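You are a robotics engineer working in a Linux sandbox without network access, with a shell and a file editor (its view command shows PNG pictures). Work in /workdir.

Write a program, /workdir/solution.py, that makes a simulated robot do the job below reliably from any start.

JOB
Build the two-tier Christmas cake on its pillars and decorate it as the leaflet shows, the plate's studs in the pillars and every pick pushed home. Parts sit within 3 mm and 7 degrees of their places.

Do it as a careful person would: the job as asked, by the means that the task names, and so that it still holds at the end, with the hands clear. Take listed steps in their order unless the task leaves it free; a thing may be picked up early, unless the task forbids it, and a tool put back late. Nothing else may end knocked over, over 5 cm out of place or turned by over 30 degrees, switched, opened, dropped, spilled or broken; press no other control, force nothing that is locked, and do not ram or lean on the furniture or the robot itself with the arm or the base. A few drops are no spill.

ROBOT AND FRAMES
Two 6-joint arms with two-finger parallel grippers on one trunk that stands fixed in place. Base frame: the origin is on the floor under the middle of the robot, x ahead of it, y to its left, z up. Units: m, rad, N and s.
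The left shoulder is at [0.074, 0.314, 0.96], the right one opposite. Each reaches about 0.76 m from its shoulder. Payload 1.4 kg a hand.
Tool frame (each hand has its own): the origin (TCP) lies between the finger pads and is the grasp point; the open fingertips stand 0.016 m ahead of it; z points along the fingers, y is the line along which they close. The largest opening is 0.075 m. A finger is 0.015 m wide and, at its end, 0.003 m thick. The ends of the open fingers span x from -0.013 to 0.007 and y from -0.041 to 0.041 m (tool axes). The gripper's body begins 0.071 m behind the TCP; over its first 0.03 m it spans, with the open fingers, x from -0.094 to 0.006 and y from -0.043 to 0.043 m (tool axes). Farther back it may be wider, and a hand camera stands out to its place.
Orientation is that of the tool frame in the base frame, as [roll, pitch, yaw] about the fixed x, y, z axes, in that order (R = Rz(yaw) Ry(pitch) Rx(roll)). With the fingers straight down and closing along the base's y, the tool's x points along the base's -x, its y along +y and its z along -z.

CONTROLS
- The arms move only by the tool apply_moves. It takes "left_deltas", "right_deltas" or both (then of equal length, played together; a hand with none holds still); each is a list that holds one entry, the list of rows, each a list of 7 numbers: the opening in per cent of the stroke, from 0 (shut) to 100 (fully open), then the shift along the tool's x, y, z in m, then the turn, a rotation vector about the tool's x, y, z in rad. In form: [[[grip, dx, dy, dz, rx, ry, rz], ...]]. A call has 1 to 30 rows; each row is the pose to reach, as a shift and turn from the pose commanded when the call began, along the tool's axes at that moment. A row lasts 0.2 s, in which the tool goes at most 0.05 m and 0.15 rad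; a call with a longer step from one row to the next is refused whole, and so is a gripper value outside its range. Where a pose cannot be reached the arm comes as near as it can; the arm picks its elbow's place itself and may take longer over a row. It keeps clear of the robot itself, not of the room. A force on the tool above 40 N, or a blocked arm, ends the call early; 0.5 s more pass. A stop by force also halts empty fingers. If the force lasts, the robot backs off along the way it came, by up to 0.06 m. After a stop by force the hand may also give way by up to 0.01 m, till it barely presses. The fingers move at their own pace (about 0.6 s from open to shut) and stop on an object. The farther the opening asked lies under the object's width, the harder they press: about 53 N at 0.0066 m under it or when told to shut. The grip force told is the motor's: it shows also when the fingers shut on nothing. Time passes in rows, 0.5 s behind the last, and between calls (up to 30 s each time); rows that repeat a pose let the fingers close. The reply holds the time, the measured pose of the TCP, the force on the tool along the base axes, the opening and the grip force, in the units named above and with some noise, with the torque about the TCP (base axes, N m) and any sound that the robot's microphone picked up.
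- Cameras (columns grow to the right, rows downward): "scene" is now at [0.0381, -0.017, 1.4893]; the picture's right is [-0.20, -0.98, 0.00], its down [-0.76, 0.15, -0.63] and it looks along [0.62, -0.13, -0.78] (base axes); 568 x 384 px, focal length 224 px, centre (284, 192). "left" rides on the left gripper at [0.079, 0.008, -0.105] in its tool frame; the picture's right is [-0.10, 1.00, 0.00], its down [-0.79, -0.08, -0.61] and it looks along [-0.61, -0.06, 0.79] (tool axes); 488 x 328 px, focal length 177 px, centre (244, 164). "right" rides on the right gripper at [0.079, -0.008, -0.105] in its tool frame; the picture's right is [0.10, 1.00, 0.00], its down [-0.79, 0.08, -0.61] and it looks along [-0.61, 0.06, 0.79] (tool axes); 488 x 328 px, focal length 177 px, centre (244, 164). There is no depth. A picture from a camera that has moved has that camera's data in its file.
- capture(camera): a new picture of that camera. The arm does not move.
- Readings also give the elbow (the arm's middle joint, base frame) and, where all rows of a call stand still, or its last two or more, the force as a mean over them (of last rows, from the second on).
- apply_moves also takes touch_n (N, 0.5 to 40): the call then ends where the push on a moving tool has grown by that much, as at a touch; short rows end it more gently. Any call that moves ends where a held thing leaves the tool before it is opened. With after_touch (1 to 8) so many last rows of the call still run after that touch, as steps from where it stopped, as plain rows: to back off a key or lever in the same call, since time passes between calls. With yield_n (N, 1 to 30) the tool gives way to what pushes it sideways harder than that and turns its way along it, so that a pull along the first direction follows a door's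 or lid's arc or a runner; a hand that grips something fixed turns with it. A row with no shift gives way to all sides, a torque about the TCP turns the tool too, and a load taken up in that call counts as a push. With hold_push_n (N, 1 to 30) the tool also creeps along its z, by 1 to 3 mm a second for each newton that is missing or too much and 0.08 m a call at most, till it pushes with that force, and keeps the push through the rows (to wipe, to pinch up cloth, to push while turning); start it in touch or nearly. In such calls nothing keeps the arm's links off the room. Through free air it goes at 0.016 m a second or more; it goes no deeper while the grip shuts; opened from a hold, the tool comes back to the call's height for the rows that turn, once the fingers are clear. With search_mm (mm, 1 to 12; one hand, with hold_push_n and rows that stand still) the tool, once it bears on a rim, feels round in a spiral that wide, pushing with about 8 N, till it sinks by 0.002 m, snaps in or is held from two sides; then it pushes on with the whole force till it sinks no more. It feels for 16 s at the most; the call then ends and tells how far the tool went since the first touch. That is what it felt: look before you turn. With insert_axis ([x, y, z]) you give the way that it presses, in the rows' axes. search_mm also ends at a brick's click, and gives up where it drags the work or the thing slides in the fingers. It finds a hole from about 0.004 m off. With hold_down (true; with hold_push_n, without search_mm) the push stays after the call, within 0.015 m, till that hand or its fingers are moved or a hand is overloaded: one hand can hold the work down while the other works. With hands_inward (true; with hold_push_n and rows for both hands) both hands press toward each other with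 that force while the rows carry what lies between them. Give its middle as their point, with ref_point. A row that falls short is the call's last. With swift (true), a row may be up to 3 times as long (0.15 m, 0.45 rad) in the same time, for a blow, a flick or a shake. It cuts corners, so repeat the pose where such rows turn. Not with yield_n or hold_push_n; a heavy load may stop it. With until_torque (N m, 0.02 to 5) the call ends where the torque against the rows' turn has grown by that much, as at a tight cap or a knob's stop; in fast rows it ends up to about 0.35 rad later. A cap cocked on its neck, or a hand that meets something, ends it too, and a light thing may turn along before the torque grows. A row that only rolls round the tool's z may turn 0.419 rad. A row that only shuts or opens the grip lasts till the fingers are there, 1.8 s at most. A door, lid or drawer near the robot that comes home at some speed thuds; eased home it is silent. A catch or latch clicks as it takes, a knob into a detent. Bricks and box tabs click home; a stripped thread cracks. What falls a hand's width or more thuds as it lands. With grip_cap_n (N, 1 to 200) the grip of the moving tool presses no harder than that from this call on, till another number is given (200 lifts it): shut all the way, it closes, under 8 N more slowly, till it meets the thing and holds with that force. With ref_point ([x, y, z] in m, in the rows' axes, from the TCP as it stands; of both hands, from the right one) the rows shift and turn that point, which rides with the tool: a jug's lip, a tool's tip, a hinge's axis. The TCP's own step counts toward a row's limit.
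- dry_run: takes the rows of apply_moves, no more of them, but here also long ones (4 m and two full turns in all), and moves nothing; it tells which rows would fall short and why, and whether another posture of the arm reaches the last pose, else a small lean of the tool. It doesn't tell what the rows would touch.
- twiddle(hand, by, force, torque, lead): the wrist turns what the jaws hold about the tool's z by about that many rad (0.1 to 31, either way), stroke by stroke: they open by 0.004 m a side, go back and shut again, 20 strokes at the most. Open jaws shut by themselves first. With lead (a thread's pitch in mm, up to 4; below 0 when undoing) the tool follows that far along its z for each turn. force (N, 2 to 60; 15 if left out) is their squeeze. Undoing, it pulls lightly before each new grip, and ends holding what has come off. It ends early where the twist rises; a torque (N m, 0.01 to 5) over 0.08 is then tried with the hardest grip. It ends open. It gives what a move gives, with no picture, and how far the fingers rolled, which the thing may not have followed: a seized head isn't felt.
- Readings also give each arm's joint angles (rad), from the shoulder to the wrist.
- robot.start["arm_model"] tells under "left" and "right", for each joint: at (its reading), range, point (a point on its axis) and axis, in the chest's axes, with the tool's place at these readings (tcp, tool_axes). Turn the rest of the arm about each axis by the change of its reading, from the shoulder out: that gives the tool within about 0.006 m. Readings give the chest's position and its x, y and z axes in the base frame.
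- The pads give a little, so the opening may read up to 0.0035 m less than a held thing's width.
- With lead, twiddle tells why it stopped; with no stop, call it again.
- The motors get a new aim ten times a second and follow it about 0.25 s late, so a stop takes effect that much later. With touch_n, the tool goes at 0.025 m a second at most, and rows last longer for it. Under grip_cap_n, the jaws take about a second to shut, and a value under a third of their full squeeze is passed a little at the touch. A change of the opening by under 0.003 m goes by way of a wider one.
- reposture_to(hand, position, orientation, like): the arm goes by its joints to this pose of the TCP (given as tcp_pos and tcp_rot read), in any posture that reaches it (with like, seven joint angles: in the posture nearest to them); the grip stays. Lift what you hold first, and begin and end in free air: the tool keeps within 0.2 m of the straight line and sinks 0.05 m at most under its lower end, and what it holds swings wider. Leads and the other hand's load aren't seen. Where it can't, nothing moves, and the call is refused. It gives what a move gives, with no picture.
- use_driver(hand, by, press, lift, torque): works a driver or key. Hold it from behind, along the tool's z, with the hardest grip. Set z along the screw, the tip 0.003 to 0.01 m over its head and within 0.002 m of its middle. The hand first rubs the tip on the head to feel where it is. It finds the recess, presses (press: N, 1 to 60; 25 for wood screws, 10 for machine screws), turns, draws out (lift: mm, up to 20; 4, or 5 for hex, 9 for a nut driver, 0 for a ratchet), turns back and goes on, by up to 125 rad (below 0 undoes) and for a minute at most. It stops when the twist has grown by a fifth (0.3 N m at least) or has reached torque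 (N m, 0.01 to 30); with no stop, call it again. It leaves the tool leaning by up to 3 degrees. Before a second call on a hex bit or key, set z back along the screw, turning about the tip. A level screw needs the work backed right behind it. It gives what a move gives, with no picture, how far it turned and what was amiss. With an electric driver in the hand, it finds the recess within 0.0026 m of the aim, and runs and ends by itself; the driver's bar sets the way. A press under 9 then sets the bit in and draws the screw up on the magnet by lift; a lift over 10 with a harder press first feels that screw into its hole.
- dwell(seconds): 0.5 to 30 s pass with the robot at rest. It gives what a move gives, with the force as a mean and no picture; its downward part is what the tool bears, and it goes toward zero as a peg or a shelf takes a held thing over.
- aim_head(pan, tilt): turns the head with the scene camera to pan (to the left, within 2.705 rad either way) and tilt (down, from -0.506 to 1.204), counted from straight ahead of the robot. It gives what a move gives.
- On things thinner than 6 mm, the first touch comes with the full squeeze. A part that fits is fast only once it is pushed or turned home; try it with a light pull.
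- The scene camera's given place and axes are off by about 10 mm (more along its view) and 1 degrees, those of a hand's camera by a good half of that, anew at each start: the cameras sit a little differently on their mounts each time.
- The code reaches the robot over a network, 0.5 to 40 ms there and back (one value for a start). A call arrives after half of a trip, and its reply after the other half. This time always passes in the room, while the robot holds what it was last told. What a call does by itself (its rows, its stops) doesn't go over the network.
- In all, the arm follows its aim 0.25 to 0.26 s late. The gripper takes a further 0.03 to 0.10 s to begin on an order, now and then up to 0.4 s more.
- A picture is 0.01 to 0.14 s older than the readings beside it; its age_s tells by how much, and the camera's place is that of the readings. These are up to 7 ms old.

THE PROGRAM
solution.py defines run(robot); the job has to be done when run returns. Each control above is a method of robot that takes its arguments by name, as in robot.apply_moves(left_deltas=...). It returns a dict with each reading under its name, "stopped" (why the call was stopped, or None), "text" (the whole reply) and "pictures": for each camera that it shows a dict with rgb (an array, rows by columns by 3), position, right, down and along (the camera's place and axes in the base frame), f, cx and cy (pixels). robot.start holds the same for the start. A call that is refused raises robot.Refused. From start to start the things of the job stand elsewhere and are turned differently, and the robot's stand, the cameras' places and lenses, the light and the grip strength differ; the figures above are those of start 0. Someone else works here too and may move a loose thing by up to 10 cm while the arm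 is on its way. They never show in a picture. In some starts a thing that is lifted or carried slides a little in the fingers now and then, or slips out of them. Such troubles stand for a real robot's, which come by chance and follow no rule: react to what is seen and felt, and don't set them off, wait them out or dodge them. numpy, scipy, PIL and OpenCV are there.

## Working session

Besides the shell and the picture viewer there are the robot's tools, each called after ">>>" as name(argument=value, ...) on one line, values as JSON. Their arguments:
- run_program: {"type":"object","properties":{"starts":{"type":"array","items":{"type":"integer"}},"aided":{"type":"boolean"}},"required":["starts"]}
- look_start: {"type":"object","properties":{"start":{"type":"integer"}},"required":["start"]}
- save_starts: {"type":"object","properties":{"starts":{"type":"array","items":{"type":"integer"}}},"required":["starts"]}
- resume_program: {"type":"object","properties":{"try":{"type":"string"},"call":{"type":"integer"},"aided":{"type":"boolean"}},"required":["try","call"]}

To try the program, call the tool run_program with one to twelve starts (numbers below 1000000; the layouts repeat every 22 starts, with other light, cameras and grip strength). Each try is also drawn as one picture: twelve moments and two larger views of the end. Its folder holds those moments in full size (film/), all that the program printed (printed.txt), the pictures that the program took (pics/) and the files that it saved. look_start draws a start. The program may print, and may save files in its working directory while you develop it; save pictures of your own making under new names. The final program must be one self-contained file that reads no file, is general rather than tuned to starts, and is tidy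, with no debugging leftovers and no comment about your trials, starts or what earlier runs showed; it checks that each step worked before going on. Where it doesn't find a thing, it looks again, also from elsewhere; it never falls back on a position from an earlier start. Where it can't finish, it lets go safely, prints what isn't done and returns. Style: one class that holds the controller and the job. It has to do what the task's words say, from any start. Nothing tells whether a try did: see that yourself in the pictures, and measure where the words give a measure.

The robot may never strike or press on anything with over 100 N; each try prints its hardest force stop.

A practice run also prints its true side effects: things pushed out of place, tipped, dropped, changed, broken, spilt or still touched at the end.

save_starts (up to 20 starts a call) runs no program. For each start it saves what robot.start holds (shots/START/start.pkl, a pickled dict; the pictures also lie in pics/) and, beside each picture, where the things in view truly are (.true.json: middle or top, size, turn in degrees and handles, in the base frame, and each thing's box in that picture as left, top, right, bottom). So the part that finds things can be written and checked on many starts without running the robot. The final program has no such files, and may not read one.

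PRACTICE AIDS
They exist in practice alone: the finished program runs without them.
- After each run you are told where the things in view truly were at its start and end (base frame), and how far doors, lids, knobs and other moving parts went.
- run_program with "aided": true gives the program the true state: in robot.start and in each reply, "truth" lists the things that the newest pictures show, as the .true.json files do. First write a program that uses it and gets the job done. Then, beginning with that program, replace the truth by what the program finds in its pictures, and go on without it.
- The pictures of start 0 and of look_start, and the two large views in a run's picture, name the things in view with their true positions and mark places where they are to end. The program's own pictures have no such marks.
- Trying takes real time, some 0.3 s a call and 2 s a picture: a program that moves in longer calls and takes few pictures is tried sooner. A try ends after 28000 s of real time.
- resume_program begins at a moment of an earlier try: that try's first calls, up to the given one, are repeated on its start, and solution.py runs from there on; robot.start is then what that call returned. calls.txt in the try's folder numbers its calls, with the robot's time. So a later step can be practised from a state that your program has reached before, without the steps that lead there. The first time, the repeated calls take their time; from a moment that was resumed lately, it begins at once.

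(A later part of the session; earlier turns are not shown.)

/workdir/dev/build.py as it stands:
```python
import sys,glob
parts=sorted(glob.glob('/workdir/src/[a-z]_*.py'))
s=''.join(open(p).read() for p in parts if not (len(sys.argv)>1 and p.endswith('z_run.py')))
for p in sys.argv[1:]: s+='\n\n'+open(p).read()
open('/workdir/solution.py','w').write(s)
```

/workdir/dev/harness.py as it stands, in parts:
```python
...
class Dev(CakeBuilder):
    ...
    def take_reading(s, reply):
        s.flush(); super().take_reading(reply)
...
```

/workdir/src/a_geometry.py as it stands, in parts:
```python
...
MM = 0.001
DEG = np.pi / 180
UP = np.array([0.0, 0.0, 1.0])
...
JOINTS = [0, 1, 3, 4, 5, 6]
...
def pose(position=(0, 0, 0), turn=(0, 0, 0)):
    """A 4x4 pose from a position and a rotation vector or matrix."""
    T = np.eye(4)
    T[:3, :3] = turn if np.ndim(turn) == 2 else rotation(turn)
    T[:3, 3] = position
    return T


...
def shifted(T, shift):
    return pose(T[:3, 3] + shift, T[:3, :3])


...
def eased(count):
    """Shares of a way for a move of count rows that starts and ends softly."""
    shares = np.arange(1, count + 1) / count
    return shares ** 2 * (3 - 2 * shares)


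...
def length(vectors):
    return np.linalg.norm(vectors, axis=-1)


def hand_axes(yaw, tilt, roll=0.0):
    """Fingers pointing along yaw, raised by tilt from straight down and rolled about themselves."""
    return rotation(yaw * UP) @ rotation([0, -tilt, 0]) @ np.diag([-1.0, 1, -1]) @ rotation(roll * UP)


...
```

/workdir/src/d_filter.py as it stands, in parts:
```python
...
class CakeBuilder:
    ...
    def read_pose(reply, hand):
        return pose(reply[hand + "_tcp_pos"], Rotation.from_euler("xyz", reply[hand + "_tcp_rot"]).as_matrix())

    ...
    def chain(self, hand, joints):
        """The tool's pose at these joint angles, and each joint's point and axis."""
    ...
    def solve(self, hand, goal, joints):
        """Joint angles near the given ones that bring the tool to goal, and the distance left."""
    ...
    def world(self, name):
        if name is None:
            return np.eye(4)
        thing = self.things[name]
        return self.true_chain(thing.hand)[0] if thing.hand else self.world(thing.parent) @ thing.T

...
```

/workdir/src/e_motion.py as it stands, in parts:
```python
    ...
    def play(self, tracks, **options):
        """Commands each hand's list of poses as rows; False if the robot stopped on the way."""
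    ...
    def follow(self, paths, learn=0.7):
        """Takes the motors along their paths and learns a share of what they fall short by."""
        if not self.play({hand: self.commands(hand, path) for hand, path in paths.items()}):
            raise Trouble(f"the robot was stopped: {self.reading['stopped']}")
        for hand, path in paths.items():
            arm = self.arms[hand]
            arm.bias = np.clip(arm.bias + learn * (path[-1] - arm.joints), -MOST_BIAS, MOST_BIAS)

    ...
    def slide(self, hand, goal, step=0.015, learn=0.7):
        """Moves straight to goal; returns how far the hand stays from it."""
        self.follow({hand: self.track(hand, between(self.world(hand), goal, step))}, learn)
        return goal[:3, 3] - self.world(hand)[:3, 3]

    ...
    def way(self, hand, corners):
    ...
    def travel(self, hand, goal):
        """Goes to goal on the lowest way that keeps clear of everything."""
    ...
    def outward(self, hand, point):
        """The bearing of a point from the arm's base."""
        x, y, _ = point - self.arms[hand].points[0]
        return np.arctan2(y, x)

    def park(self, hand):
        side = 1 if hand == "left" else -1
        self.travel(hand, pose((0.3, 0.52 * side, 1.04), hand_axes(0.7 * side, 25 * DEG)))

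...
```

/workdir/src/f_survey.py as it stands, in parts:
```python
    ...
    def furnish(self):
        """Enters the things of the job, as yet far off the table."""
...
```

View /tmp/z.png

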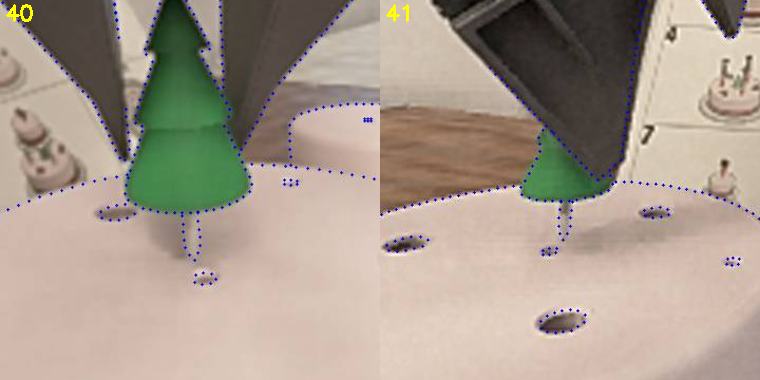

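```bash
cd /workdir && cat > /tmp/t4.py <<'EOF'
def run(robot):
    b = Dev(robot); b.furnish(); h = 'left'; a = b.arms[h]
    J = np.array([.59, 1.0, .80, .49, 1.47, -.13])
    b.follow({h: b.way(h, [a.joints, J])})
    def show(tag):
        cj = b.solve(h, a.command, a.joints)[0]; r = b.reading
        print(tag, '%.1f' % r['time'], 'cmd', (cj - J) * 1e3, 'lead', (cj - a.joints) * 1e3, 'off', (b.read_pose(r, h) - a.command)[:3, 3] * 1e3, r[h + '_force'])
    show('start')
    for i in range(3): b.take_reading(robot.dwell(seconds=.5)); show('  dwell')
    for rows, hold in ((1, 0), (8, 3), (20, 0)):
        print('rows', rows, hold)
        for dz in (-5, -5, -5, -5, 20):
            T = a.command; P = [shifted(T, s * dz * MM * UP) for s in eased(rows)]
            b.play({h: P + P[-1:] * hold}); show('dz %d' % dz)
            b.take_reading(robot.dwell(seconds=.5)); show('  dwell')
    print('still rows')
    for i in range(4): b.play({h: [a.command] * 3}); show('still')
    print('slide')
    for dz in (-10, -7, -5, 22, -10, -7, -5):
        b.slide(h, shifted(b.world(h), dz * MM * UP)); show('dz %d' % dz)
        b.take_reading(robot.dwell(seconds=.5)); show('  dwell')
EOF
python3 dev/build.py dev/harness.py /tmp/t4.py
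```

```text
(no output)
```

>>> run_program(starts=[5])

```text
start 5: the program ran to its end; ended at 97 s after 53 calls; force stops 0; side effects: none; picture: runs/024_start5/film.png
truly, at the start (base frame, m): large fruit cake middle [0.564, -0.054, 0.783], turned -108.0 degrees; cake pillar middle [0.577, 0.324, 0.817], turned -85.0 degrees; holly pick middle [0.431, 0.306, 0.773], turned -85.0 degrees; cake pillar middle [0.582, 0.264, 0.817], turned -85.0 degrees; holly pick middle [0.435, 0.248, 0.773], turned -45.0 degrees; cake pillar middle [0.587, 0.204, 0.817], turned -85.0 degrees; holly pick middle [0.438, 0.189, 0.773], turned -5.0 degrees; sugar fir tree middle [0.498, 0.287, 0.792], turned -85.0 degrees; separator plate middle [0.463, -0.41, 0.763], turned -98.0 degrees; small fruit cake middle [0.627, -0.3, 0.77], turned -74.0 degrees; snowflake topper middle [0.504, 0.217, 0.789], turned -85.0 degrees; pillar block middle [0.512, 0.258, 0.758], turned -85.0 degrees
truly, at the end (base frame, m): large fruit cake middle [0.564, -0.054, 0.783], turned -108.0 degrees; holly pick middle [0.431, 0.306, 0.773], turned -85.0 degrees; cake pillar middle [0.582, 0.264, 0.817], turned -85.0 degrees; holly pick middle [0.435, 0.248, 0.773], turned -45.0 degrees; cake pillar middle [0.587, 0.204, 0.817], turned -85.0 degrees; holly pick middle [0.438, 0.189, 0.773], turned -5.0 degrees; separator plate middle [0.463, -0.41, 0.763], turned -98.0 degrees; small fruit cake middle [0.627, -0.3, 0.77], turned -74.0 degrees; snowflake topper middle [0.504, 0.217, 0.789], turned -85.0 degrees; two-tier fruitcake leaflet middle [0.872, -0.15, 0.873], turned -76.0 degrees; pillar block middle [0.512, 0.258, 0.758], turned -85.0 degrees
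.1] [0.1, -0.1, -0.7]
  dwell 60.5 cmd [0.3 6.4 71.0 -85.9 -4.5 3.5] lead [0.8 7.0 -3.5 -13.1 -2.9 4.5] off [-1.3 2.7 1.0] [-0.6, -0.4, 0.9]
dz 20 65.1 cmd [0.3 2.5 -1.0 -10.0 -4.5 3.5] lead [2.1 -2.6 3.0 10.3 -3.3 5.3] off [3.1 0.4 0.9] [0.8, -0.7, -0.4]
  dwell 66.1 cmd [0.3 2.5 -1.0 -10.0 -4.5 3.5] lead [2.1 -1.8 1.3 10.2 -3.3 5.3] off [2.9 0.5 0.8] [0.6, 0.8, -0.6]
still rows
still 67.2 cmd [0.3 2.5 -1.0 -10.0 -4.5 3.5] lead [2.1 -1.8 1.3 10.2 -3.3 5.3] off [2.9 0.5 0.8] [0.6, 0.2, 0.1]
still 68.4 cmd [0.3 2.5 -1.0 -10.0 -4.5 3.5] lead [2.1 -1.8 1.5 10.0 -3.3 4.3] off [2.9 0.5 0.9] [0.5, 0.3, -1.5]
still 69.5 cmd [0.3 2.5 -1.0 -10.0 -4.5 3.5] lead [2.0 -1.5 1.8 9.9 -3.4 4.2] off [2.9 0.4 0.9] [0.2, -0.9, -0.5]
still 70.6 cmd [0.3 2.5 -1.0 -10.0 -4.5 3.5] lead [2.0 -1.5 2.0 9.7 -3.4 4.2] off [2.9 0.4 1.0] [0.5, -0.8, 0.7]
slide
dz -10 73.4 cmd [-1.5 3.5 46.8 -76.4 -6.6 4.9] lead [2.1 1.4 8.4 -21.9 -4.5 6.2] off [-0.7 3.0 0.8] [1.2, -1.0, 0.7]
  dwell 74.4 cmd [-1.5 3.5 46.8 -76.4 -6.6 4.9] lead [2.4 1.5 8.2 -21.9 -3.3 6.4] off [-0.8 3.0 0.7] [1.2, -0.5, 0.7]
dz -7 77.2 cmd [-2.3 4.6 72.0 -101.2 -8.1 4.6] lead [1.2 2.7 8.6 -23.0 -5.8 5.2] off [-0.9 2.5 2.0] [0.6, -0.8, 0.1]
  dwell 78.2 cmd [-2.3 4.6 72.0 -101.2 -8.1 4.6] lead [1.2 2.7 8.5 -22.8 -5.8 5.2] off [-0.9 2.5 1.9] [0.5, -0.6, 1.4]
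dz -5 80.9 cmd [-2.2 6.0 88.4 -118.7 -7.8 4.8] lead [1.3 1.9 8.3 -21.4 -5.6 5.5] off [-0.8 2.5 1.0] [-4.2, 2.2, -0.3]
  dwell 82.0 cmd [-2.2 6.0 88.4 -118.7 -7.8 4.8] lead [1.4 2.4 6.9 -20.2 -5.5 5.5] off [-0.8 2.5 1.0] [-3.5, 2.7, -0.4]
dz 22 84.9 cmd [-2.2 -4.1 9.8 -17.2 -7.9 4.9] lead [-1.8 1.4 -18.2 19.3 -5.8 6.1] off [0.4 0.2 -3.6] [0.4, 0.6, -1.4]
  dwell 85.9 cmd [-2.2 -4.1 9.8 -17.2 -7.9 4.9] lead [-1.7 1.2 -17.1 18.4 -5.8 6.1] off [0.5 0.2 -3.3] [0.6, 0.6, -1.1]
dz -10 88.7 cmd [-1.4 1.7 54.0 -80.6 -7.8 4.6] lead [0.9 0.6 14.9 -22.9 -4.7 5.4] off [-0.0 2.3 3.1] [0.9, -0.2, 1.5]
  dwell 89.7 cmd [-1.4 1.7 54.0 -80.6 -7.8 4.6] lead [0.9 0.6 14.5 -22.6 -4.7 5.4] off [-0.0 2.3 2.9] [0.9, 0.0, 1.1]
dz -7 92.4 cmd [-1.9 5.0 71.3 -102.2 -8.1 4.8] lead [1.7 4.1 9.1 -22.2 -3.8 5.8] off [-0.8 2.4 2.9] [-0.2, 0.7, 1.3]
  dwell 93.5 cmd [-1.9 5.0 71.3 -102.2 -8.1 4.8] lead [1.6 2.9 11.5 -24.5 -4.0 5.9] off [-0.8 2.4 2.7] [-0.1, -0.1, 2.0]
dz -5 96.2 cmd [-2.2 7.5 84.6 -116.9 -8.3 4.6] lead [1.7 7.2 1.2 -17.3 -4.6 5.4] off [-0.9 3.1 2.1] [0.0, -0.7, 1.6]
  dwell 97.2 cmd [-2.2 7.5 84.6 -116.9 -8.3 4.6] lead [1.7 7.2 0.9 -16.9 -4.6 5.4] off [-0.9 3.1 1.9] [0.0, -0.8, 0.8]
```

```bash
cd /workdir && cat runs/024_start5/printed.txt
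```

```text
start 7.5 cmd [0.3 2.5 -1.0 -10.0 -4.5 3.5] lead [0.2 -2.9 14.0 -21.0 -5.9 6.6] off [-0.4 1.9 0.4] [-2.2, 1.4, 0.6]
  dwell 8.5 cmd [0.3 2.5 -1.0 -10.0 -4.5 3.5] lead [0.2 -2.9 14.0 -21.0 -5.9 6.6] off [-0.4 1.9 0.4] [-1.8, 1.8, -0.1]
  dwell 9.6 cmd [0.3 2.5 -1.0 -10.0 -4.5 3.5] lead [0.1 -3.1 14.4 -21.1 -6.0 6.5] off [-0.4 1.8 0.4] [-2.0, 0.5, 0.2]
  dwell 10.6 cmd [0.3 2.5 -1.0 -10.0 -4.5 3.5] lead [0.2 -2.7 13.4 -20.1 -5.4 6.5] off [-0.4 1.7 0.4] [-1.2, 1.3, 0.0]
rows 1 0
dz -5 11.3 cmd [0.3 2.5 18.8 -29.8 -4.5 3.5] lead [0.7 -0.7 7.6 -19.9 -5.1 7.0] off [-0.7 2.6 -0.1] [1.2, -0.6, 1.2]
  dwell 12.4 cmd [0.3 2.5 18.8 -29.8 -4.5 3.5] lead [0.4 -0.5 7.6 -15.5 -5.7 6.5] off [-0.4 2.1 0.6] [1.5, -1.4, 1.8]
dz -5 13.1 cmd [0.3 3.2 37.3 -49.0 -4.5 3.5] lead [0.5 3.1 -3.2 -14.4 -5.2 6.5] off [-1.7 3.0 -1.7] [2.9, -1.6, -0.1]
  dwell 14.2 cmd [0.3 3.2 37.3 -49.0 -4.5 3.5] lead [0.3 2.7 -2.2 -11.3 -5.4 6.7] off [-1.2 2.4 -1.2] [2.1, -0.2, 0.7]
dz -5 14.9 cmd [0.3 4.5 54.7 -67.7 -4.5 3.5] lead [-1.2 4.4 -0.2 -15.5 -5.8 6.4] off [-1.7 2.1 0.2] [1.8, 0.1, 1.1]
  dwell 15.9 cmd [0.3 4.5 54.7 -67.7 -4.5 3.5] lead [0.0 4.2 -1.2 -11.4 -5.4 6.3] off [-1.1 1.9 0.5] [2.1, -0.3, 0.3]
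dz -5 16.6 cmd [0.3 6.4 71.0 -85.9 -4.5 3.5] lead [0.7 7.8 -3.7 -14.0 -5.1 6.9] off [-1.4 3.0 0.7] [1.1, -1.3, 1.8]
  dwell 17.7 cmd [0.3 6.4 71.0 -85.9 -4.5 3.5] lead [0.4 7.4 -4.1 -10.5 -6.1 6.6] off [-0.9 2.7 0.9] [1.6, -0.5, 1.3]
dz 20 18.4 cmd [0.3 2.5 -1.0 -10.0 -4.5 3.5] lead [4.5 -3.7 8.3 19.6 -2.0 7.1] off [6.3 0.2 3.7] [-3.9, 1.0, -0.8]
  dwell 19.4 cmd [0.3 2.5 -1.0 -10.0 -4.5 3.5] lead [4.7 -2.6 6.0 8.1 -1.7 6.8] off [4.3 1.6 1.8] [-3.9, 1.6, -1.0]
rows 8 3
dz -5 22.2 cmd [0.3 2.5 18.8 -29.8 -4.5 3.5] lead [1.8 0.6 -0.7 -8.4 -3.1 6.2] off [-0.4 2.3 -1.3] [2.5, -1.8, 0.2]
  dwell 23.2 cmd [0.3 2.5 18.8 -29.8 -4.5 3.5] lead [1.8 0.6 -0.7 -8.4 -3.1 6.2] off [-0.4 2.3 -1.3] [2.1, -1.9, 0.6]
dz -5 25.9 cmd [0.3 3.2 37.3 -49.0 -4.5 3.5] lead [0.6 1.9 -5.2 -8.3 -2.5 6.4] off [-1.3 2.4 -2.4] [1.0, -1.1, 0.9]
  dwell 27.0 cmd [0.3 3.2 37.3 -49.0 -4.5 3.5] lead [0.6 1.9 -5.4 -8.1 -2.5 6.4] off [-1.3 2.4 -2.5] [1.1, -0.7, -0.5]
dz -5 29.7 cmd [0.3 4.5 54.7 -67.7 -4.5 3.5] lead [-0.8 2.2 2.7 -15.1 -1.9 6.6] off [-1.5 1.7 0.2] [-1.5, 0.7, 0.2]
  dwell 30.7 cmd [0.3 4.5 54.7 -67.7 -4.5 3.5] lead [-0.9 2.0 2.8 -15.1 -2.0 6.6] off [-1.5 1.6 0.1] [-1.6, 1.0, 1.4]
dz -5 33.5 cmd [0.3 6.4 71.0 -85.9 -4.5 3.5] lead [2.2 6.2 -3.2 -11.1 -1.8 6.4] off [-1.0 2.8 0.6] [-1.1, 1.8, 0.7]
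  dwell 34.5 cmd [0.3 6.4 71.0 -85.9 -4.5 3.5] lead [2.2 6.2 -3.2 -11.1 -1.8 6.4] off [-1.0 2.8 0.6] [-1.1, 1.0, -0.1]
dz 20 37.2 cmd [0.3 2.5 -1.0 -10.0 -4.5 3.5] lead [0.6 -1.3 -9.0 14.8 -2.3 6.2] off [1.7 0.2 -1.9] [-2.5, 1.0, -1.1]
  dwell 38.3 cmd [0.3 2.5 -1.0 -10.0 -4.5 3.5] lead [0.5 -1.5 -7.2 14.2 -2.4 6.2] off [1.7 0.1 -1.7] [-1.4, 0.8, -2.0]
rows 20 0
dz -5 42.8 cmd [0.3 2.5 18.8 -29.8 -4.5 3.5] lead [2.2 0.1 -2.6 -4.2 -1.7 6.3] off [-0.0 2.1 -1.7] [1.8, -2.1, 0.0]
  dwell 43.8 cmd [0.3 2.5 18.8 -29.8 -4.5 3.5] lead [2.2 0.1 -2.6 -4.2 -1.7 6.3] off [-0.0 2.1 -1.7] [2.0, -1.4, 0.7]
dz -5 48.4 cmd [0.3 3.2 37.3 -49.0 -4.5 3.5] lead [0.3 4.0 -15.6 -5.0 -3.2 5.7] off [-2.5 2.9 -4.3] [0.2, -0.5, 0.2]
  dwell 49.4 cmd [0.3 3.2 37.3 -49.0 -4.5 3.5] lead [0.5 4.7 -16.0 -3.3 -2.5 5.7] off [-2.4 2.8 -4.1] [-0.4, 0.5, -0.7]
dz -5 54.0 cmd [0.3 4.5 54.7 -67.7 -4.5 3.5] lead [2.2 2.6 3.0 -12.8 -1.7 6.3] off [-0.3 2.3 1.1] [0.6, -1.2, 1.5]
  dwell 55.0 cmd [0.3 4.5 54.7 -67.7 -4.5 3.5] lead [2.2 4.8 -0.6 -10.8 -2.5 5.6] off [-0.5 2.6 0.6] [1.7, -0.6, 0.8]
dz -5 59.5 cmd [0.3 6.4 71.0 -85.9 -4.5 3.5] lead [0.8 6.7 -2.8 -13.5 -2.8 4.6] off [-1.2 2.7 1.1] [0.1, -0.1, -0.7]
  dwell 60.5 cmd [0.3 6.4 71.0 -85.9 -4.5 3.5] lead [0.8 7.0 -3.5 -13.1 -2.9 4.5] off [-1.3 2.7 1.0] [-0.6, -0.4, 0.9]
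dz 20 65.1 cmd [0.3 2.5 -1.0 -10.0 -4.5 3.5] lead [2.1 -2.6 3.0 10.3 -3.3 5.3] off [3.1 0.4 0.9] [0.8, -0.7, -0.4]
  dwell 66.1 cmd [0.3 2.5 -1.0 -10.0 -4.5 3.5] lead [2.1 -1.8 1.3 10.2 -3.3 5.3] off [2.9 0.5 0.8] [0.6, 0.8, -0.6]
still rows
still 67.2 cmd [0.3 2.5 -1.0 -10.0 -4.5 3.5] lead [2.1 -1.8 1.3 10.2 -3.3 5.3] off [2.9 0.5 0.8] [0.6, 0.2, 0.1]
still 68.4 cmd [0.3 2.5 -1.0 -10.0 -4.5 3.5] lead [2.1 -1.8 1.5 10.0 -3.3 4.3] off [2.9 0.5 0.9] [0.5, 0.3, -1.5]
still 69.5 cmd [0.3 2.5 -1.0 -10.0 -4.5 3.5] lead [2.0 -1.5 1.8 9.9 -3.4 4.2] off [2.9 0.4 0.9] [0.2, -0.9, -0.5]
still 70.6 cmd [0.3 2.5 -1.0 -10.0 -4.5 3.5] lead [2.0 -1.5 2.0 9.7 -3.4 4.2] off [2.9 0.4 1.0] [0.5, -0.8, 0.7]
slide
dz -10 73.4 cmd [-1.5 3.5 46.8 -76.4 -6.6 4.9] lead [2.1 1.4 8.4 -21.9 -4.5 6.2] off [-0.7 3.0 0.8] [1.2, -1.0, 0.7]
  dwell 74.4 cmd [-1.5 3.5 46.8 -76.4 -6.6 4.9] lead [2.4 1.5 8.2 -21.9 -3.3 6.4] off [-0.8 3.0 0.7] [1.2, -0.5, 0.7]
dz -7 77.2 cmd [-2.3 4.6 72.0 -101.2 -8.1 4.6] lead [1.2 2.7 8.6 -23.0 -5.8 5.2] off [-0.9 2.5 2.0] [0.6, -0.8, 0.1]
  dwell 78.2 cmd [-2.3 4.6 72.0 -101.2 -8.1 4.6] lead [1.2 2.7 8.5 -22.8 -5.8 5.2] off [-0.9 2.5 1.9] [0.5, -0.6, 1.4]
dz -5 80.9 cmd [-2.2 6.0 88.4 -118.7 -7.8 4.8] lead [1.3 1.9 8.3 -21.4 -5.6 5.5] off [-0.8 2.5 1.0] [-4.2, 2.2, -0.3]
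  dwell 82.0 cmd [-2.2 6.0 88.4 -118.7 -7.8 4.8] lead [1.4 2.4 6.9 -20.2 -5.5 5.5] off [-0.8 2.5 1.0] [-3.5, 2.7, -0.4]
dz 22 84.9 cmd [-2.2 -4.1 9.8 -17.2 -7.9 4.9] lead [-1.8 1.4 -18.2 19.3 -5.8 6.1] off [0.4 0.2 -3.6] [0.4, 0.6, -1.4]
  dwell 85.9 cmd [-2.2 -4.1 9.8 -17.2 -7.9 4.9] lead [-1.7 1.2 -17.1 18.4 -5.8 6.1] off [0.5 0.2 -3.3] [0.6, 0.6, -1.1]
dz -10 88.7 cmd [-1.4 1.7 54.0 -80.6 -7.8 4.6] lead [0.9 0.6 14.9 -22.9 -4.7 5.4] off [-0.0 2.3 3.1] [0.9, -0.2, 1.5]
  dwell 89.7 cmd [-1.4 1.7 54.0 -80.6 -7.8 4.6] lead [0.9 0.6 14.5 -22.6 -4.7 5.4] off [-0.0 2.3 2.9] [0.9, 0.0, 1.1]
dz -7 92.4 cmd [-1.9 5.0 71.3 -102.2 -8.1 4.8] lead [1.7 4.1 9.1 -22.2 -3.8 5.8] off [-0.8 2.4 2.9] [-0.2, 0.7, 1.3]
  dwell 93.5 cmd [-1.9 5.0 71.3 -102.2 -8.1 4.8] lead [1.6 2.9 11.5 -24.5 -4.0 5.9] off [-0.8 2.4 2.7] [-0.1, -0.1, 2.0]
dz -5 96.2 cmd [-2.2 7.5 84.6 -116.9 -8.3 4.6] lead [1.7 7.2 1.2 -17.3 -4.6 5.4] off [-0.9 3.1 2.1] [0.0, -0.7, 1.6]
  dwell 97.2 cmd [-2.2 7.5 84.6 -116.9 -8.3 4.6] lead [1.7 7.2 0.9 -16.9 -4.6 5.4] off [-0.9 3.1 1.9] [0.0, -0.8, 0.8]
```

```bash
cd /workdir && cat > /tmp/t4.py <<'EOF'
def run(robot):
    b = Dev(robot); b.furnish(); h = 'left'; a = b.arms[h]
    J = np.array([.59, .95, .80, .54, 1.47, -.13])
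    b.follow({h: b.way(h, [a.joints, J])})
    def show(tag):
        cj = b.solve(h, a.command, a.joints)[0]; r = b.reading; T, P, A = b.chain(h, a.joints)
        tau = np.cross(A, T[:3, 3] - P) @ r[h + '_force'] + A @ r[h + '_moment']
        print(tag, 'q', (np.array(r[h + '_joint angles'])[JOINTS] - J)[1:4] * 1e3, 'lead', (cj - a.joints)[1:4] * 1e3, 'off', (b.read_pose(r, h) - a.command)[:3, 3] * 1e3, 'tau*10', tau[1:4] * 10)
    show('start'); print(b.reading['text'])
    for dz, n in ((-1, 22), (1, 14)):
        for i in range(n):
            b.play({h: [shifted(a.command, dz * MM * UP)]}); show('dz %d' % dz)
    for i in range(6):
        b.play({h: [shifted(a.command, s * -.05 * MM * UP) for s in eased(15)]}); show('creep')
    for i in range(8):
        b.play({h: [shifted(a.command, s * -2 * MM * UP) for s in eased(15)]}); show('slow -2')
EOF
python3 dev/build.py dev/harness.py /tmp/t4.py
```

```text
(no output)
```

>>> run_program(starts=[5])

```text
start 5: the program ran to its end; ended at 83 s after 52 calls; force stops 0; side effects: none; picture: runs/025_start5/film.png
truly, at the start (base frame, m): large fruit cake middle [0.564, -0.054, 0.783], turned -108.0 degrees; cake pillar middle [0.577, 0.324, 0.817], turned -85.0 degrees; holly pick middle [0.431, 0.306, 0.773], turned -85.0 degrees; cake pillar middle [0.582, 0.264, 0.817], turned -85.0 degrees; holly pick middle [0.435, 0.248, 0.773], turned -45.0 degrees; cake pillar middle [0.587, 0.204, 0.817], turned -85.0 degrees; holly pick middle [0.438, 0.189, 0.773], turned -5.0 degrees; sugar fir tree middle [0.498, 0.287, 0.792], turned -85.0 degrees; separator plate middle [0.463, -0.41, 0.763], turned -98.0 degrees; small fruit cake middle [0.627, -0.3, 0.77], turned -74.0 degrees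; snowflake topper middle [0.504, 0.217, 0.789], turned -85.0 degrees; pillar block middle [0.512, 0.258, 0.758], turned -85.0 degrees
truly, at the end (base frame, m): large fruit cake middle [0.564, -0.054, 0.783], turned -108.0 degrees; holly pick middle [0.431, 0.306, 0.773], turned -85.0 degrees; cake pillar middle [0.582, 0.264, 0.817], turned -85.0 degrees; holly pick middle [0.435, 0.248, 0.773], turned -45.0 degrees; cake pillar middle [0.587, 0.204, 0.817], turned -85.0 degrees; holly pick middle [0.438, 0.189, 0.773], turned -5.0 degrees; separator plate middle [0.463, -0.41, 0.763], turned -98.0 degrees; small fruit cake middle [0.627, -0.3, 0.77], turned -74.0 degrees; snowflake topper middle [0.504, 0.217, 0.789], turned -85.0 degrees; two-tier fruitcake leaflet middle [0.872, -0.15, 0.873], turned -76.0 degrees; pillar block middle [0.512, 0.258, 0.758], turned -85.0 degrees
.8 3.8 -3.0] tau*10 [-9.4 -11.7 -8.1]
dz 1 q [-8.0 106.0 -95.0] lead [7.0 -18.5 -1.0] off [-1.7 3.7 -3.8] tau*10 [-5.4 -8.5 -6.5]
dz 1 q [-6.0 104.0 -95.0] lead [5.8 -20.8 2.6] off [-2.1 3.0 -4.6] tau*10 [3.8 5.9 4.7]
dz 1 q [-8.0 104.0 -95.0] lead [7.8 -26.9 8.6] off [-2.1 3.0 -5.4] tau*10 [1.3 1.4 0.9]
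dz 1 q [-6.0 97.0 -93.0] lead [6.0 -23.1 10.7] off [-1.0 2.4 -4.2] tau*10 [11.6 10.4 5.7]
dz 1 q [-6.0 92.0 -93.0] lead [5.4 -19.9 13.1] off [0.2 2.1 -2.7] tau*10 [7.6 6.8 3.7]
dz 1 q [-6.0 88.0 -91.0] lead [5.9 -21.1 15.9] off [0.4 1.9 -2.5] tau*10 [16.5 14.0 7.3]
dz 1 q [-4.0 76.0 -86.0] lead [3.2 -10.6 13.0] off [1.3 0.6 -0.0] tau*10 [6.0 7.3 5.0]
dz 1 q [-4.0 76.0 -86.0] lead [3.7 -15.5 17.5] off [1.2 0.7 -1.1] tau*10 [8.2 9.1 6.0]
dz 1 q [-4.0 64.0 -79.0] lead [4.2 -10.5 16.5] off [1.8 0.5 0.5] tau*10 [1.9 5.5 4.9]
dz 1 q [-2.0 57.0 -72.0] lead [1.4 -4.0 11.7] off [2.2 0.1 1.4] tau*10 [4.6 9.9 8.5]
dz 1 q [-2.0 55.0 -69.0] lead [2.1 -7.9 13.5] off [2.1 0.9 0.2] tau*10 [5.0 11.4 9.9]
dz 1 q [-2.0 46.0 -64.0] lead [1.5 -2.6 11.7] off [2.4 0.4 1.4] tau*10 [10.2 11.7 8.0]
dz 1 q [-2.0 41.0 -58.0] lead [1.5 -1.0 9.7] off [2.5 0.5 1.9] tau*10 [4.0 0.8 -1.3]
dz 1 q [-2.0 41.0 -57.0] lead [3.0 -7.6 14.4] off [2.4 1.0 1.0] tau*10 [2.0 -1.5 -2.9]
creep q [-1.0 34.0 -51.0] lead [2.8 -3.1 10.1] off [2.0 0.6 1.7] tau*10 [2.2 4.5 3.8]
creep q [-1.0 34.0 -51.0] lead [2.3 -1.6 9.1] off [2.1 0.5 2.0] tau*10 [0.8 3.9 3.8]
creep q [-1.0 33.0 -51.0] lead [2.3 -0.9 8.9] off [2.1 0.5 2.0] tau*10 [0.2 3.2 3.4]
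creep q [-1.0 33.0 -51.0] lead [2.1 -0.1 8.3] off [2.1 0.4 2.2] tau*10 [6.6 6.6 3.9]
creep q [-1.0 33.0 -50.0] lead [2.1 -0.1 7.8] off [2.1 0.4 2.1] tau*10 [2.7 4.9 4.0]
creep q [-1.0 33.0 -50.0] lead [1.8 0.8 7.0] off [2.1 0.4 2.2] tau*10 [7.1 6.7 4.0]
slow -2 q [-1.0 45.0 -51.0] lead [0.9 -1.2 -1.1] off [0.6 1.5 -0.3] tau*10 [4.4 6.5 5.0]
slow -2 q [-1.0 43.0 -51.0] lead [0.9 8.1 -8.3] off [0.7 1.0 2.2] tau*10 [-3.1 -5.2 -4.3]
slow -2 q [-1.0 57.0 -55.0] lead [-0.1 4.6 -14.5] off [-0.4 2.6 -0.7] tau*10 [2.5 5.2 4.7]
slow -2 q [-1.0 67.0 -62.0] lead [1.4 0.1 -13.6] off [-1.1 2.8 -1.2] tau*10 [1.3 4.9 4.9]
slow -2 q [-1.0 74.0 -72.0] lead [0.3 3.5 -13.7] off [-0.7 2.3 -0.6] tau*10 [2.2 5.3 5.0]
slow -2 q [-2.0 90.0 -83.0] lead [2.8 -6.5 -8.9] off [-1.4 2.8 -1.9] tau*10 [-5.4 -8.5 -6.5]
slow -2 q [-2.0 88.0 -86.0] lead [1.8 4.1 -15.5] off [-1.6 1.4 0.2] tau*10 [-0.3 -3.6 -3.4]
slow -2 q [-2.0 102.0 -97.0] lead [2.8 -3.2 -11.2] off [-1.9 1.8 -1.2] tau*10 [-1.6 2.6 3.4]
```

```bash
cd /workdir && head -52 runs/025_start5/printed.txt
```

```text
start q [3.0 -11.0 12.0] lead [0.2 7.8 -19.8] off [-1.1 2.4 0.1] tau*10 [0.7 9.5 10.7]
time: 7.5
left_tcp_pos: [0.5841, -0.0641, 0.9386]
left_tcp_rot: [3.089, 0.852, 2.351]
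left_force: [-4.6, 3.2, 0.1]
left_mean force: [-4.18, 2.92, -0.49]
left_moment: [0.03, 0.0, 0.03]
left_opening: 0.0749
left_finger_force: 0.0
left_joint angles: [0.59, 0.953, 0.0, 0.789, 0.552, 1.471, -0.133]
left_elbow: [0.255, 0.1688, 1.1128]
right_tcp_pos: [0.277, -0.4328, 0.9894]
right_tcp_rot: [-3.138, -0.009, 3.131]
right_force: [-0.2, -0.1, -0.8]
right_mean force: [0.03, -0.05, -0.1]
right_moment: [0.0, 0.02, 0.01]
right_opening: 0.0749
right_finger_force: 0.0
right_joint angles: [-0.468, 0.086, 0.0, 1.7, 1.363, 1.578, -0.457]
right_elbow: [0.0981, -0.3188, 1.2232]
left joints allow a turn about the tool's z of: [1.92, -2.094]
chest position: [-0.0001, -0.0001, 0.9601]
chest axes: [[1.0, 0.0, 0.0], [0.0, 1.0, 0.0], [0.0, 0.0, 1.0]]
head pan, tilt: [-0.209, 0.904]
dz -1 q [3.0 -9.0 6.0] lead [-0.5 11.7 -19.5] off [-0.6 2.0 1.4] tau*10 [-1.7 2.3 3.6]
dz -1 q [1.0 -2.0 1.0] lead [0.4 10.0 -19.3] off [-0.5 2.5 1.1] tau*10 [-3.2 -3.2 -2.1]
dz -1 q [1.0 5.0 -4.0] lead [1.1 6.6 -17.5] off [-0.8 2.4 0.7] tau*10 [-7.6 -8.2 -5.4]
dz -1 q [1.0 10.0 -9.0] lead [0.5 7.0 -17.4] off [-0.6 2.5 0.7] tau*10 [-5.1 -6.7 -4.9]
dz -1 q [3.0 12.0 -13.0] lead [-1.1 8.1 -16.9] off [-0.1 2.9 0.2] tau*10 [1.2 6.2 6.6]
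dz -1 q [1.0 24.0 -22.0] lead [0.0 2.2 -13.7] off [-0.4 3.3 -1.0] tau*10 [-1.7 -3.7 -3.1]
dz -1 q [1.0 27.0 -27.0] lead [-0.4 3.1 -12.8] off [-0.5 2.7 -1.0] tau*10 [-0.8 -1.7 -1.2]
dz -1 q [-1.0 33.0 -30.0] lead [1.1 0.9 -12.5] off [-0.6 2.8 -1.1] tau*10 [-4.9 -5.0 -3.0]
dz -1 q [-1.0 40.0 -36.0] lead [0.8 -1.1 -11.2] off [-0.6 3.0 -1.8] tau*10 [-1.0 -4.1 -3.9]
dz -1 q [-2.0 55.0 -44.0] lead [1.2 -8.8 -9.9] off [-1.8 3.3 -4.0] tau*10 [1.3 -6.0 -7.1]
dz -1 q [-4.0 60.0 -48.0] lead [3.3 -12.1 -8.2] off [-2.0 3.6 -4.3] tau*10 [-4.2 -8.8 -7.6]
dz -1 q [-2.0 60.0 -51.0] lead [3.1 -10.2 -7.9] off [-1.3 4.1 -3.2] tau*10 [-7.1 -7.7 -5.0]
dz -1 q [-2.0 60.0 -51.0] lead [2.3 -4.6 -13.1] off [-1.2 4.1 -2.2] tau*10 [-3.5 -5.3 -4.0]
dz -1 q [-4.0 66.0 -55.0] lead [3.2 -5.6 -13.2] off [-1.7 3.4 -2.3] tau*10 [-3.4 -6.4 -5.1]
dz -1 q [-4.0 73.0 -60.0] lead [2.6 -6.3 -13.9] off [-1.8 3.6 -2.8] tau*10 [-2.9 -7.1 -6.3]
dz -1 q [-6.0 80.0 -65.0] lead [4.9 -11.7 -10.7] off [-2.3 3.6 -3.5] tau*10 [-2.8 -9.2 -8.6]
dz -1 q [-4.0 80.0 -69.0] lead [4.8 -9.7 -9.5] off [-1.7 3.5 -2.1] tau*10 [1.9 -3.4 -4.3]
dz -1 q [-6.0 85.0 -74.0] lead [5.0 -8.6 -11.0] off [-2.0 3.4 -2.3] tau*10 [-6.9 -9.7 -7.1]
dz -1 q [-6.0 94.0 -79.0] lead [6.0 -14.6 -7.9] off [-2.0 3.9 -3.1] tau*10 [-8.7 -11.8 -8.5]
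dz -1 q [-6.0 95.0 -83.0] lead [5.6 -11.9 -8.7] off [-2.2 3.4 -2.9] tau*10 [1.9 -2.6 -3.4]
dz -1 q [-6.0 95.0 -86.0] lead [5.3 -7.6 -10.2] off [-1.5 3.4 -1.7] tau*10 [-2.7 -6.0 -5.1]
dz -1 q [-6.0 106.0 -93.0] lead [5.4 -13.4 -7.6] off [-1.8 3.8 -3.0] tau*10 [-9.4 -11.7 -8.1]
dz 1 q [-8.0 106.0 -95.0] lead [7.0 -18.5 -1.0] off [-1.7 3.7 -3.8] tau*10 [-5.4 -8.5 -6.5]
dz 1 q [-6.0 104.0 -95.0] lead [5.8 -20.8 2.6] off [-2.1 3.0 -4.6] tau*10 [3.8 5.9 4.7]
dz 1 q [-8.0 104.0 -95.0] lead [7.8 -26.9 8.6] off [-2.1 3.0 -5.4] tau*10 [1.3 1.4 0.9]
dz 1 q [-6.0 97.0 -93.0] lead [6.0 -23.1 10.7] off [-1.0 2.4 -4.2] tau*10 [11.6 10.4 5.7]
dz 1 q [-6.0 92.0 -93.0] lead [5.4 -19.9 13.1] off [0.2 2.1 -2.7] tau*10 [7.6 6.8 3.7]
dz 1 q [-6.0 88.0 -91.0] lead [5.9 -21.1 15.9] off [0.4 1.9 -2.5] tau*10 [16.5 14.0 7.3]
```

```bash
cd /workdir && cat > /tmp/t4.py <<'EOF'
def run(robot):
    b = Dev(robot); b.furnish()
    for h, p, tilt in (('left', (.57, -.05, .93), 48), ('left', (.5, 0, .93), 35), ('right', (.6, -.08, .93), 45), ('left', (.45, .25, .95), 20)):
        a = b.arms[h]; G = pose(p, hand_axes(b.outward(h, np.array(p)) + .2, tilt * DEG)); b.travel(h, shifted(G, .025 * UP))
        for gain, step, rows in ((.5, 1.2, 1), (.8, 1.2, 1), (.5, 2, 2), (.5, 1.2, 1), (.8, 1.2, 1), (.5, 2, 2)):
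            b.slide(h, shifted(G, .025 * UP)); b.slide(h, shifted(G, .010 * UP)); E = []
            e = (shifted(G, .010 * UP) - b.world(h))[:3, 3]; E.append(e)
            for z in np.arange(10 - step, -5, -step):
                b.play({h: [shifted(a.command, -step * MM * UP + gain * e)] * rows})
                e = (shifted(G, z * MM * UP) - b.world(h))[:3, 3]; E.append(e)
            E = np.array(E) * 1e3
            print(h, tilt, gain, step, 'lat', length(E[:, :2]), 'z rms %.1f' % np.sqrt((E[3:, 2] ** 2).mean()))
        b.park(h)
EOF
python3 dev/build.py dev/harness.py /tmp/t4.py
```

```text
(no output)
```

>>> run_program(starts=[5])

```text
start 5: the program ran to its end; ended at 380 s after 306 calls; force stops 0; side effects: none; picture: runs/026_start5/film.png
truly, at the start (base frame, m): large fruit cake middle [0.564, -0.054, 0.783], turned -108.0 degrees; cake pillar middle [0.577, 0.324, 0.817], turned -85.0 degrees; holly pick middle [0.431, 0.306, 0.773], turned -85.0 degrees; cake pillar middle [0.582, 0.264, 0.817], turned -85.0 degrees; holly pick middle [0.435, 0.248, 0.773], turned -45.0 degrees; cake pillar middle [0.587, 0.204, 0.817], turned -85.0 degrees; holly pick middle [0.438, 0.189, 0.773], turned -5.0 degrees; sugar fir tree middle [0.498, 0.287, 0.792], turned -85.0 degrees; separator plate middle [0.463, -0.41, 0.763], turned -98.0 degrees; small fruit cake middle [0.627, -0.3, 0.77], turned -74.0 degrees; snowflake topper middle [0.504, 0.217, 0.789], turned -85.0 degrees; pillar block middle [0.512, 0.258, 0.758], turned -85.0 degrees
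truly, at the end (base frame, m): large fruit cake middle [0.564, -0.054, 0.783], turned -108.0 degrees; cake pillar middle [0.577, 0.324, 0.817], turned -85.0 degrees; holly pick middle [0.431, 0.306, 0.773], turned -85.0 degrees; cake pillar middle [0.582, 0.264, 0.817], turned -85.0 degrees; holly pick middle [0.435, 0.248, 0.773], turned -45.0 degrees; cake pillar middle [0.587, 0.204, 0.817], turned -85.0 degrees; holly pick middle [0.438, 0.189, 0.773], turned -5.0 degrees; sugar fir tree middle [0.498, 0.287, 0.792], turned -85.0 degrees; separator plate middle [0.463, -0.41, 0.763], turned -98.0 degrees; small fruit cake middle [0.627, -0.3, 0.77], turned -74.0 degrees; snowflake topper middle [0.504, 0.217, 0.789], turned -85.0 degrees; pillar block middle [0.512, 0.258, 0.758], turned -85.0 degrees
left 48 0.5 1.2 lat [1.7 0.8 0.8 1.3 0.1 0.8 0.8 0.7 0.4 0.4 0.6 1.2 0.8] z rms 1.5
left 48 0.8 1.2 lat [0.7 0.8 0.7 0.5 1.2 0.6 0.9 1.0 0.7 1.0 1.1 0.3 0.3] z rms 1.6
left 48 0.5 2 lat [1.6 1.1 0.6 1.0 0.8 0.7 0.8 0.3] z rms 1.8
left 48 0.5 1.2 lat [1.6 1.2 0.8 0.9 0.6 1.0 0.3 0.3 0.8 0.6 0.7 0.8 0.4] z rms 1.6
left 48 0.8 1.2 lat [0.7 1.5 1.0 1.8 1.2 0.5 0.7 1.1 0.6 0.7 0.4 0.7 0.6] z rms 2.0
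left 48 0.5 2 lat [0.6 0.8 0.2 0.1 0.2 0.9 0.6 1.0] z rms 1.3
left 35 0.5 1.2 lat [1.1 0.9 0.6 0.5 0.4 0.3 0.5 0.4 0.6 0.4 0.4 0.6 0.8] z rms 0.4
left 35 0.8 1.2 lat [0.3 0.3 0.2 1.4 0.5 0.2 1.1 0.5 0.5 0.3 0.2 1.2 0.5] z rms 1.1
left 35 0.5 2 lat [1.1 1.0 0.6 0.6 0.8 0.5 0.7 1.2] z rms 0.5
left 35 0.5 1.2 lat [1.2 0.8 1.1 0.5 0.2 1.0 0.5 1.1 0.5 0.5 0.4 1.2 0.9] z rms 1.0
left 35 0.8 1.2 lat [0.9 0.4 0.9 1.3 0.2 0.6 0.4 0.6 0.9 0.9 0.1 1.3 0.8] z rms 0.8
left 35 0.5 2 lat [0.9 0.7 0.3 0.4 0.9 0.5 1.1 0.6] z rms 1.3
right 45 0.5 1.2 lat [0.9 0.6 0.4 0.4 0.9 0.4 0.6 0.5 0.8 0.7 0.8 0.6 0.4] z rms 1.5
right 45 0.8 1.2 lat [1.1 0.5 0.5 0.7 0.5 0.5 0.8 0.6 0.4 0.2 0.7 0.3 0.3] z rms 0.9
right 45 0.5 2 lat [1.1 0.1 0.3 0.4 0.5 0.2 0.4 0.5] z rms 1.0
right 45 0.5 1.2 lat [2.1 0.9 0.3 0.4 0.8 0.7 0.5 0.5 0.5 0.5 1.0 0.1 0.3] z rms 1.2
right 45 0.8 1.2 lat [1.4 0.4 0.4 0.9 0.4 0.1 0.2 0.5 0.6 0.8 0.6 0.4 0.4] z rms 1.1
right 45 0.5 2 lat [0.8 0.5 0.4 0.8 1.5 0.8 0.7 0.6] z rms 1.9
left 20 0.5 1.2 lat [1.4 0.5 0.6 0.7 0.5 0.4 0.8 1.1 0.3 0.5 0.4 0.6 0.6] z rms 0.6
left 20 0.8 1.2 lat [1.2 1.2 0.4 0.5 1.5 0.5 0.5 0.3 0.2 0.6 0.2 0.4 0.3] z rms 0.6
left 20 0.5 2 lat [0.7 0.6 0.2 0.5 0.4 0.6 0.1 0.4] z rms 0.7
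left 20 0.5 1.2 lat [1.2 0.8 0.8 0.9 0.6 0.6 0.6 1.3 0.4 0.4 0.8 1.0 0.8] z rms 0.6
left 20 0.8 1.2 lat [2.7 0.3 0.9 0.9 0.9 0.7 0.3 0.2 1.7 0.8 0.7 0.6 1.4] z rms 0.8
left 20 0.5 2 lat [0.2 0.2 0.3 0.3 0.2 0.6 1.2 0.6] z rms 0.8
```

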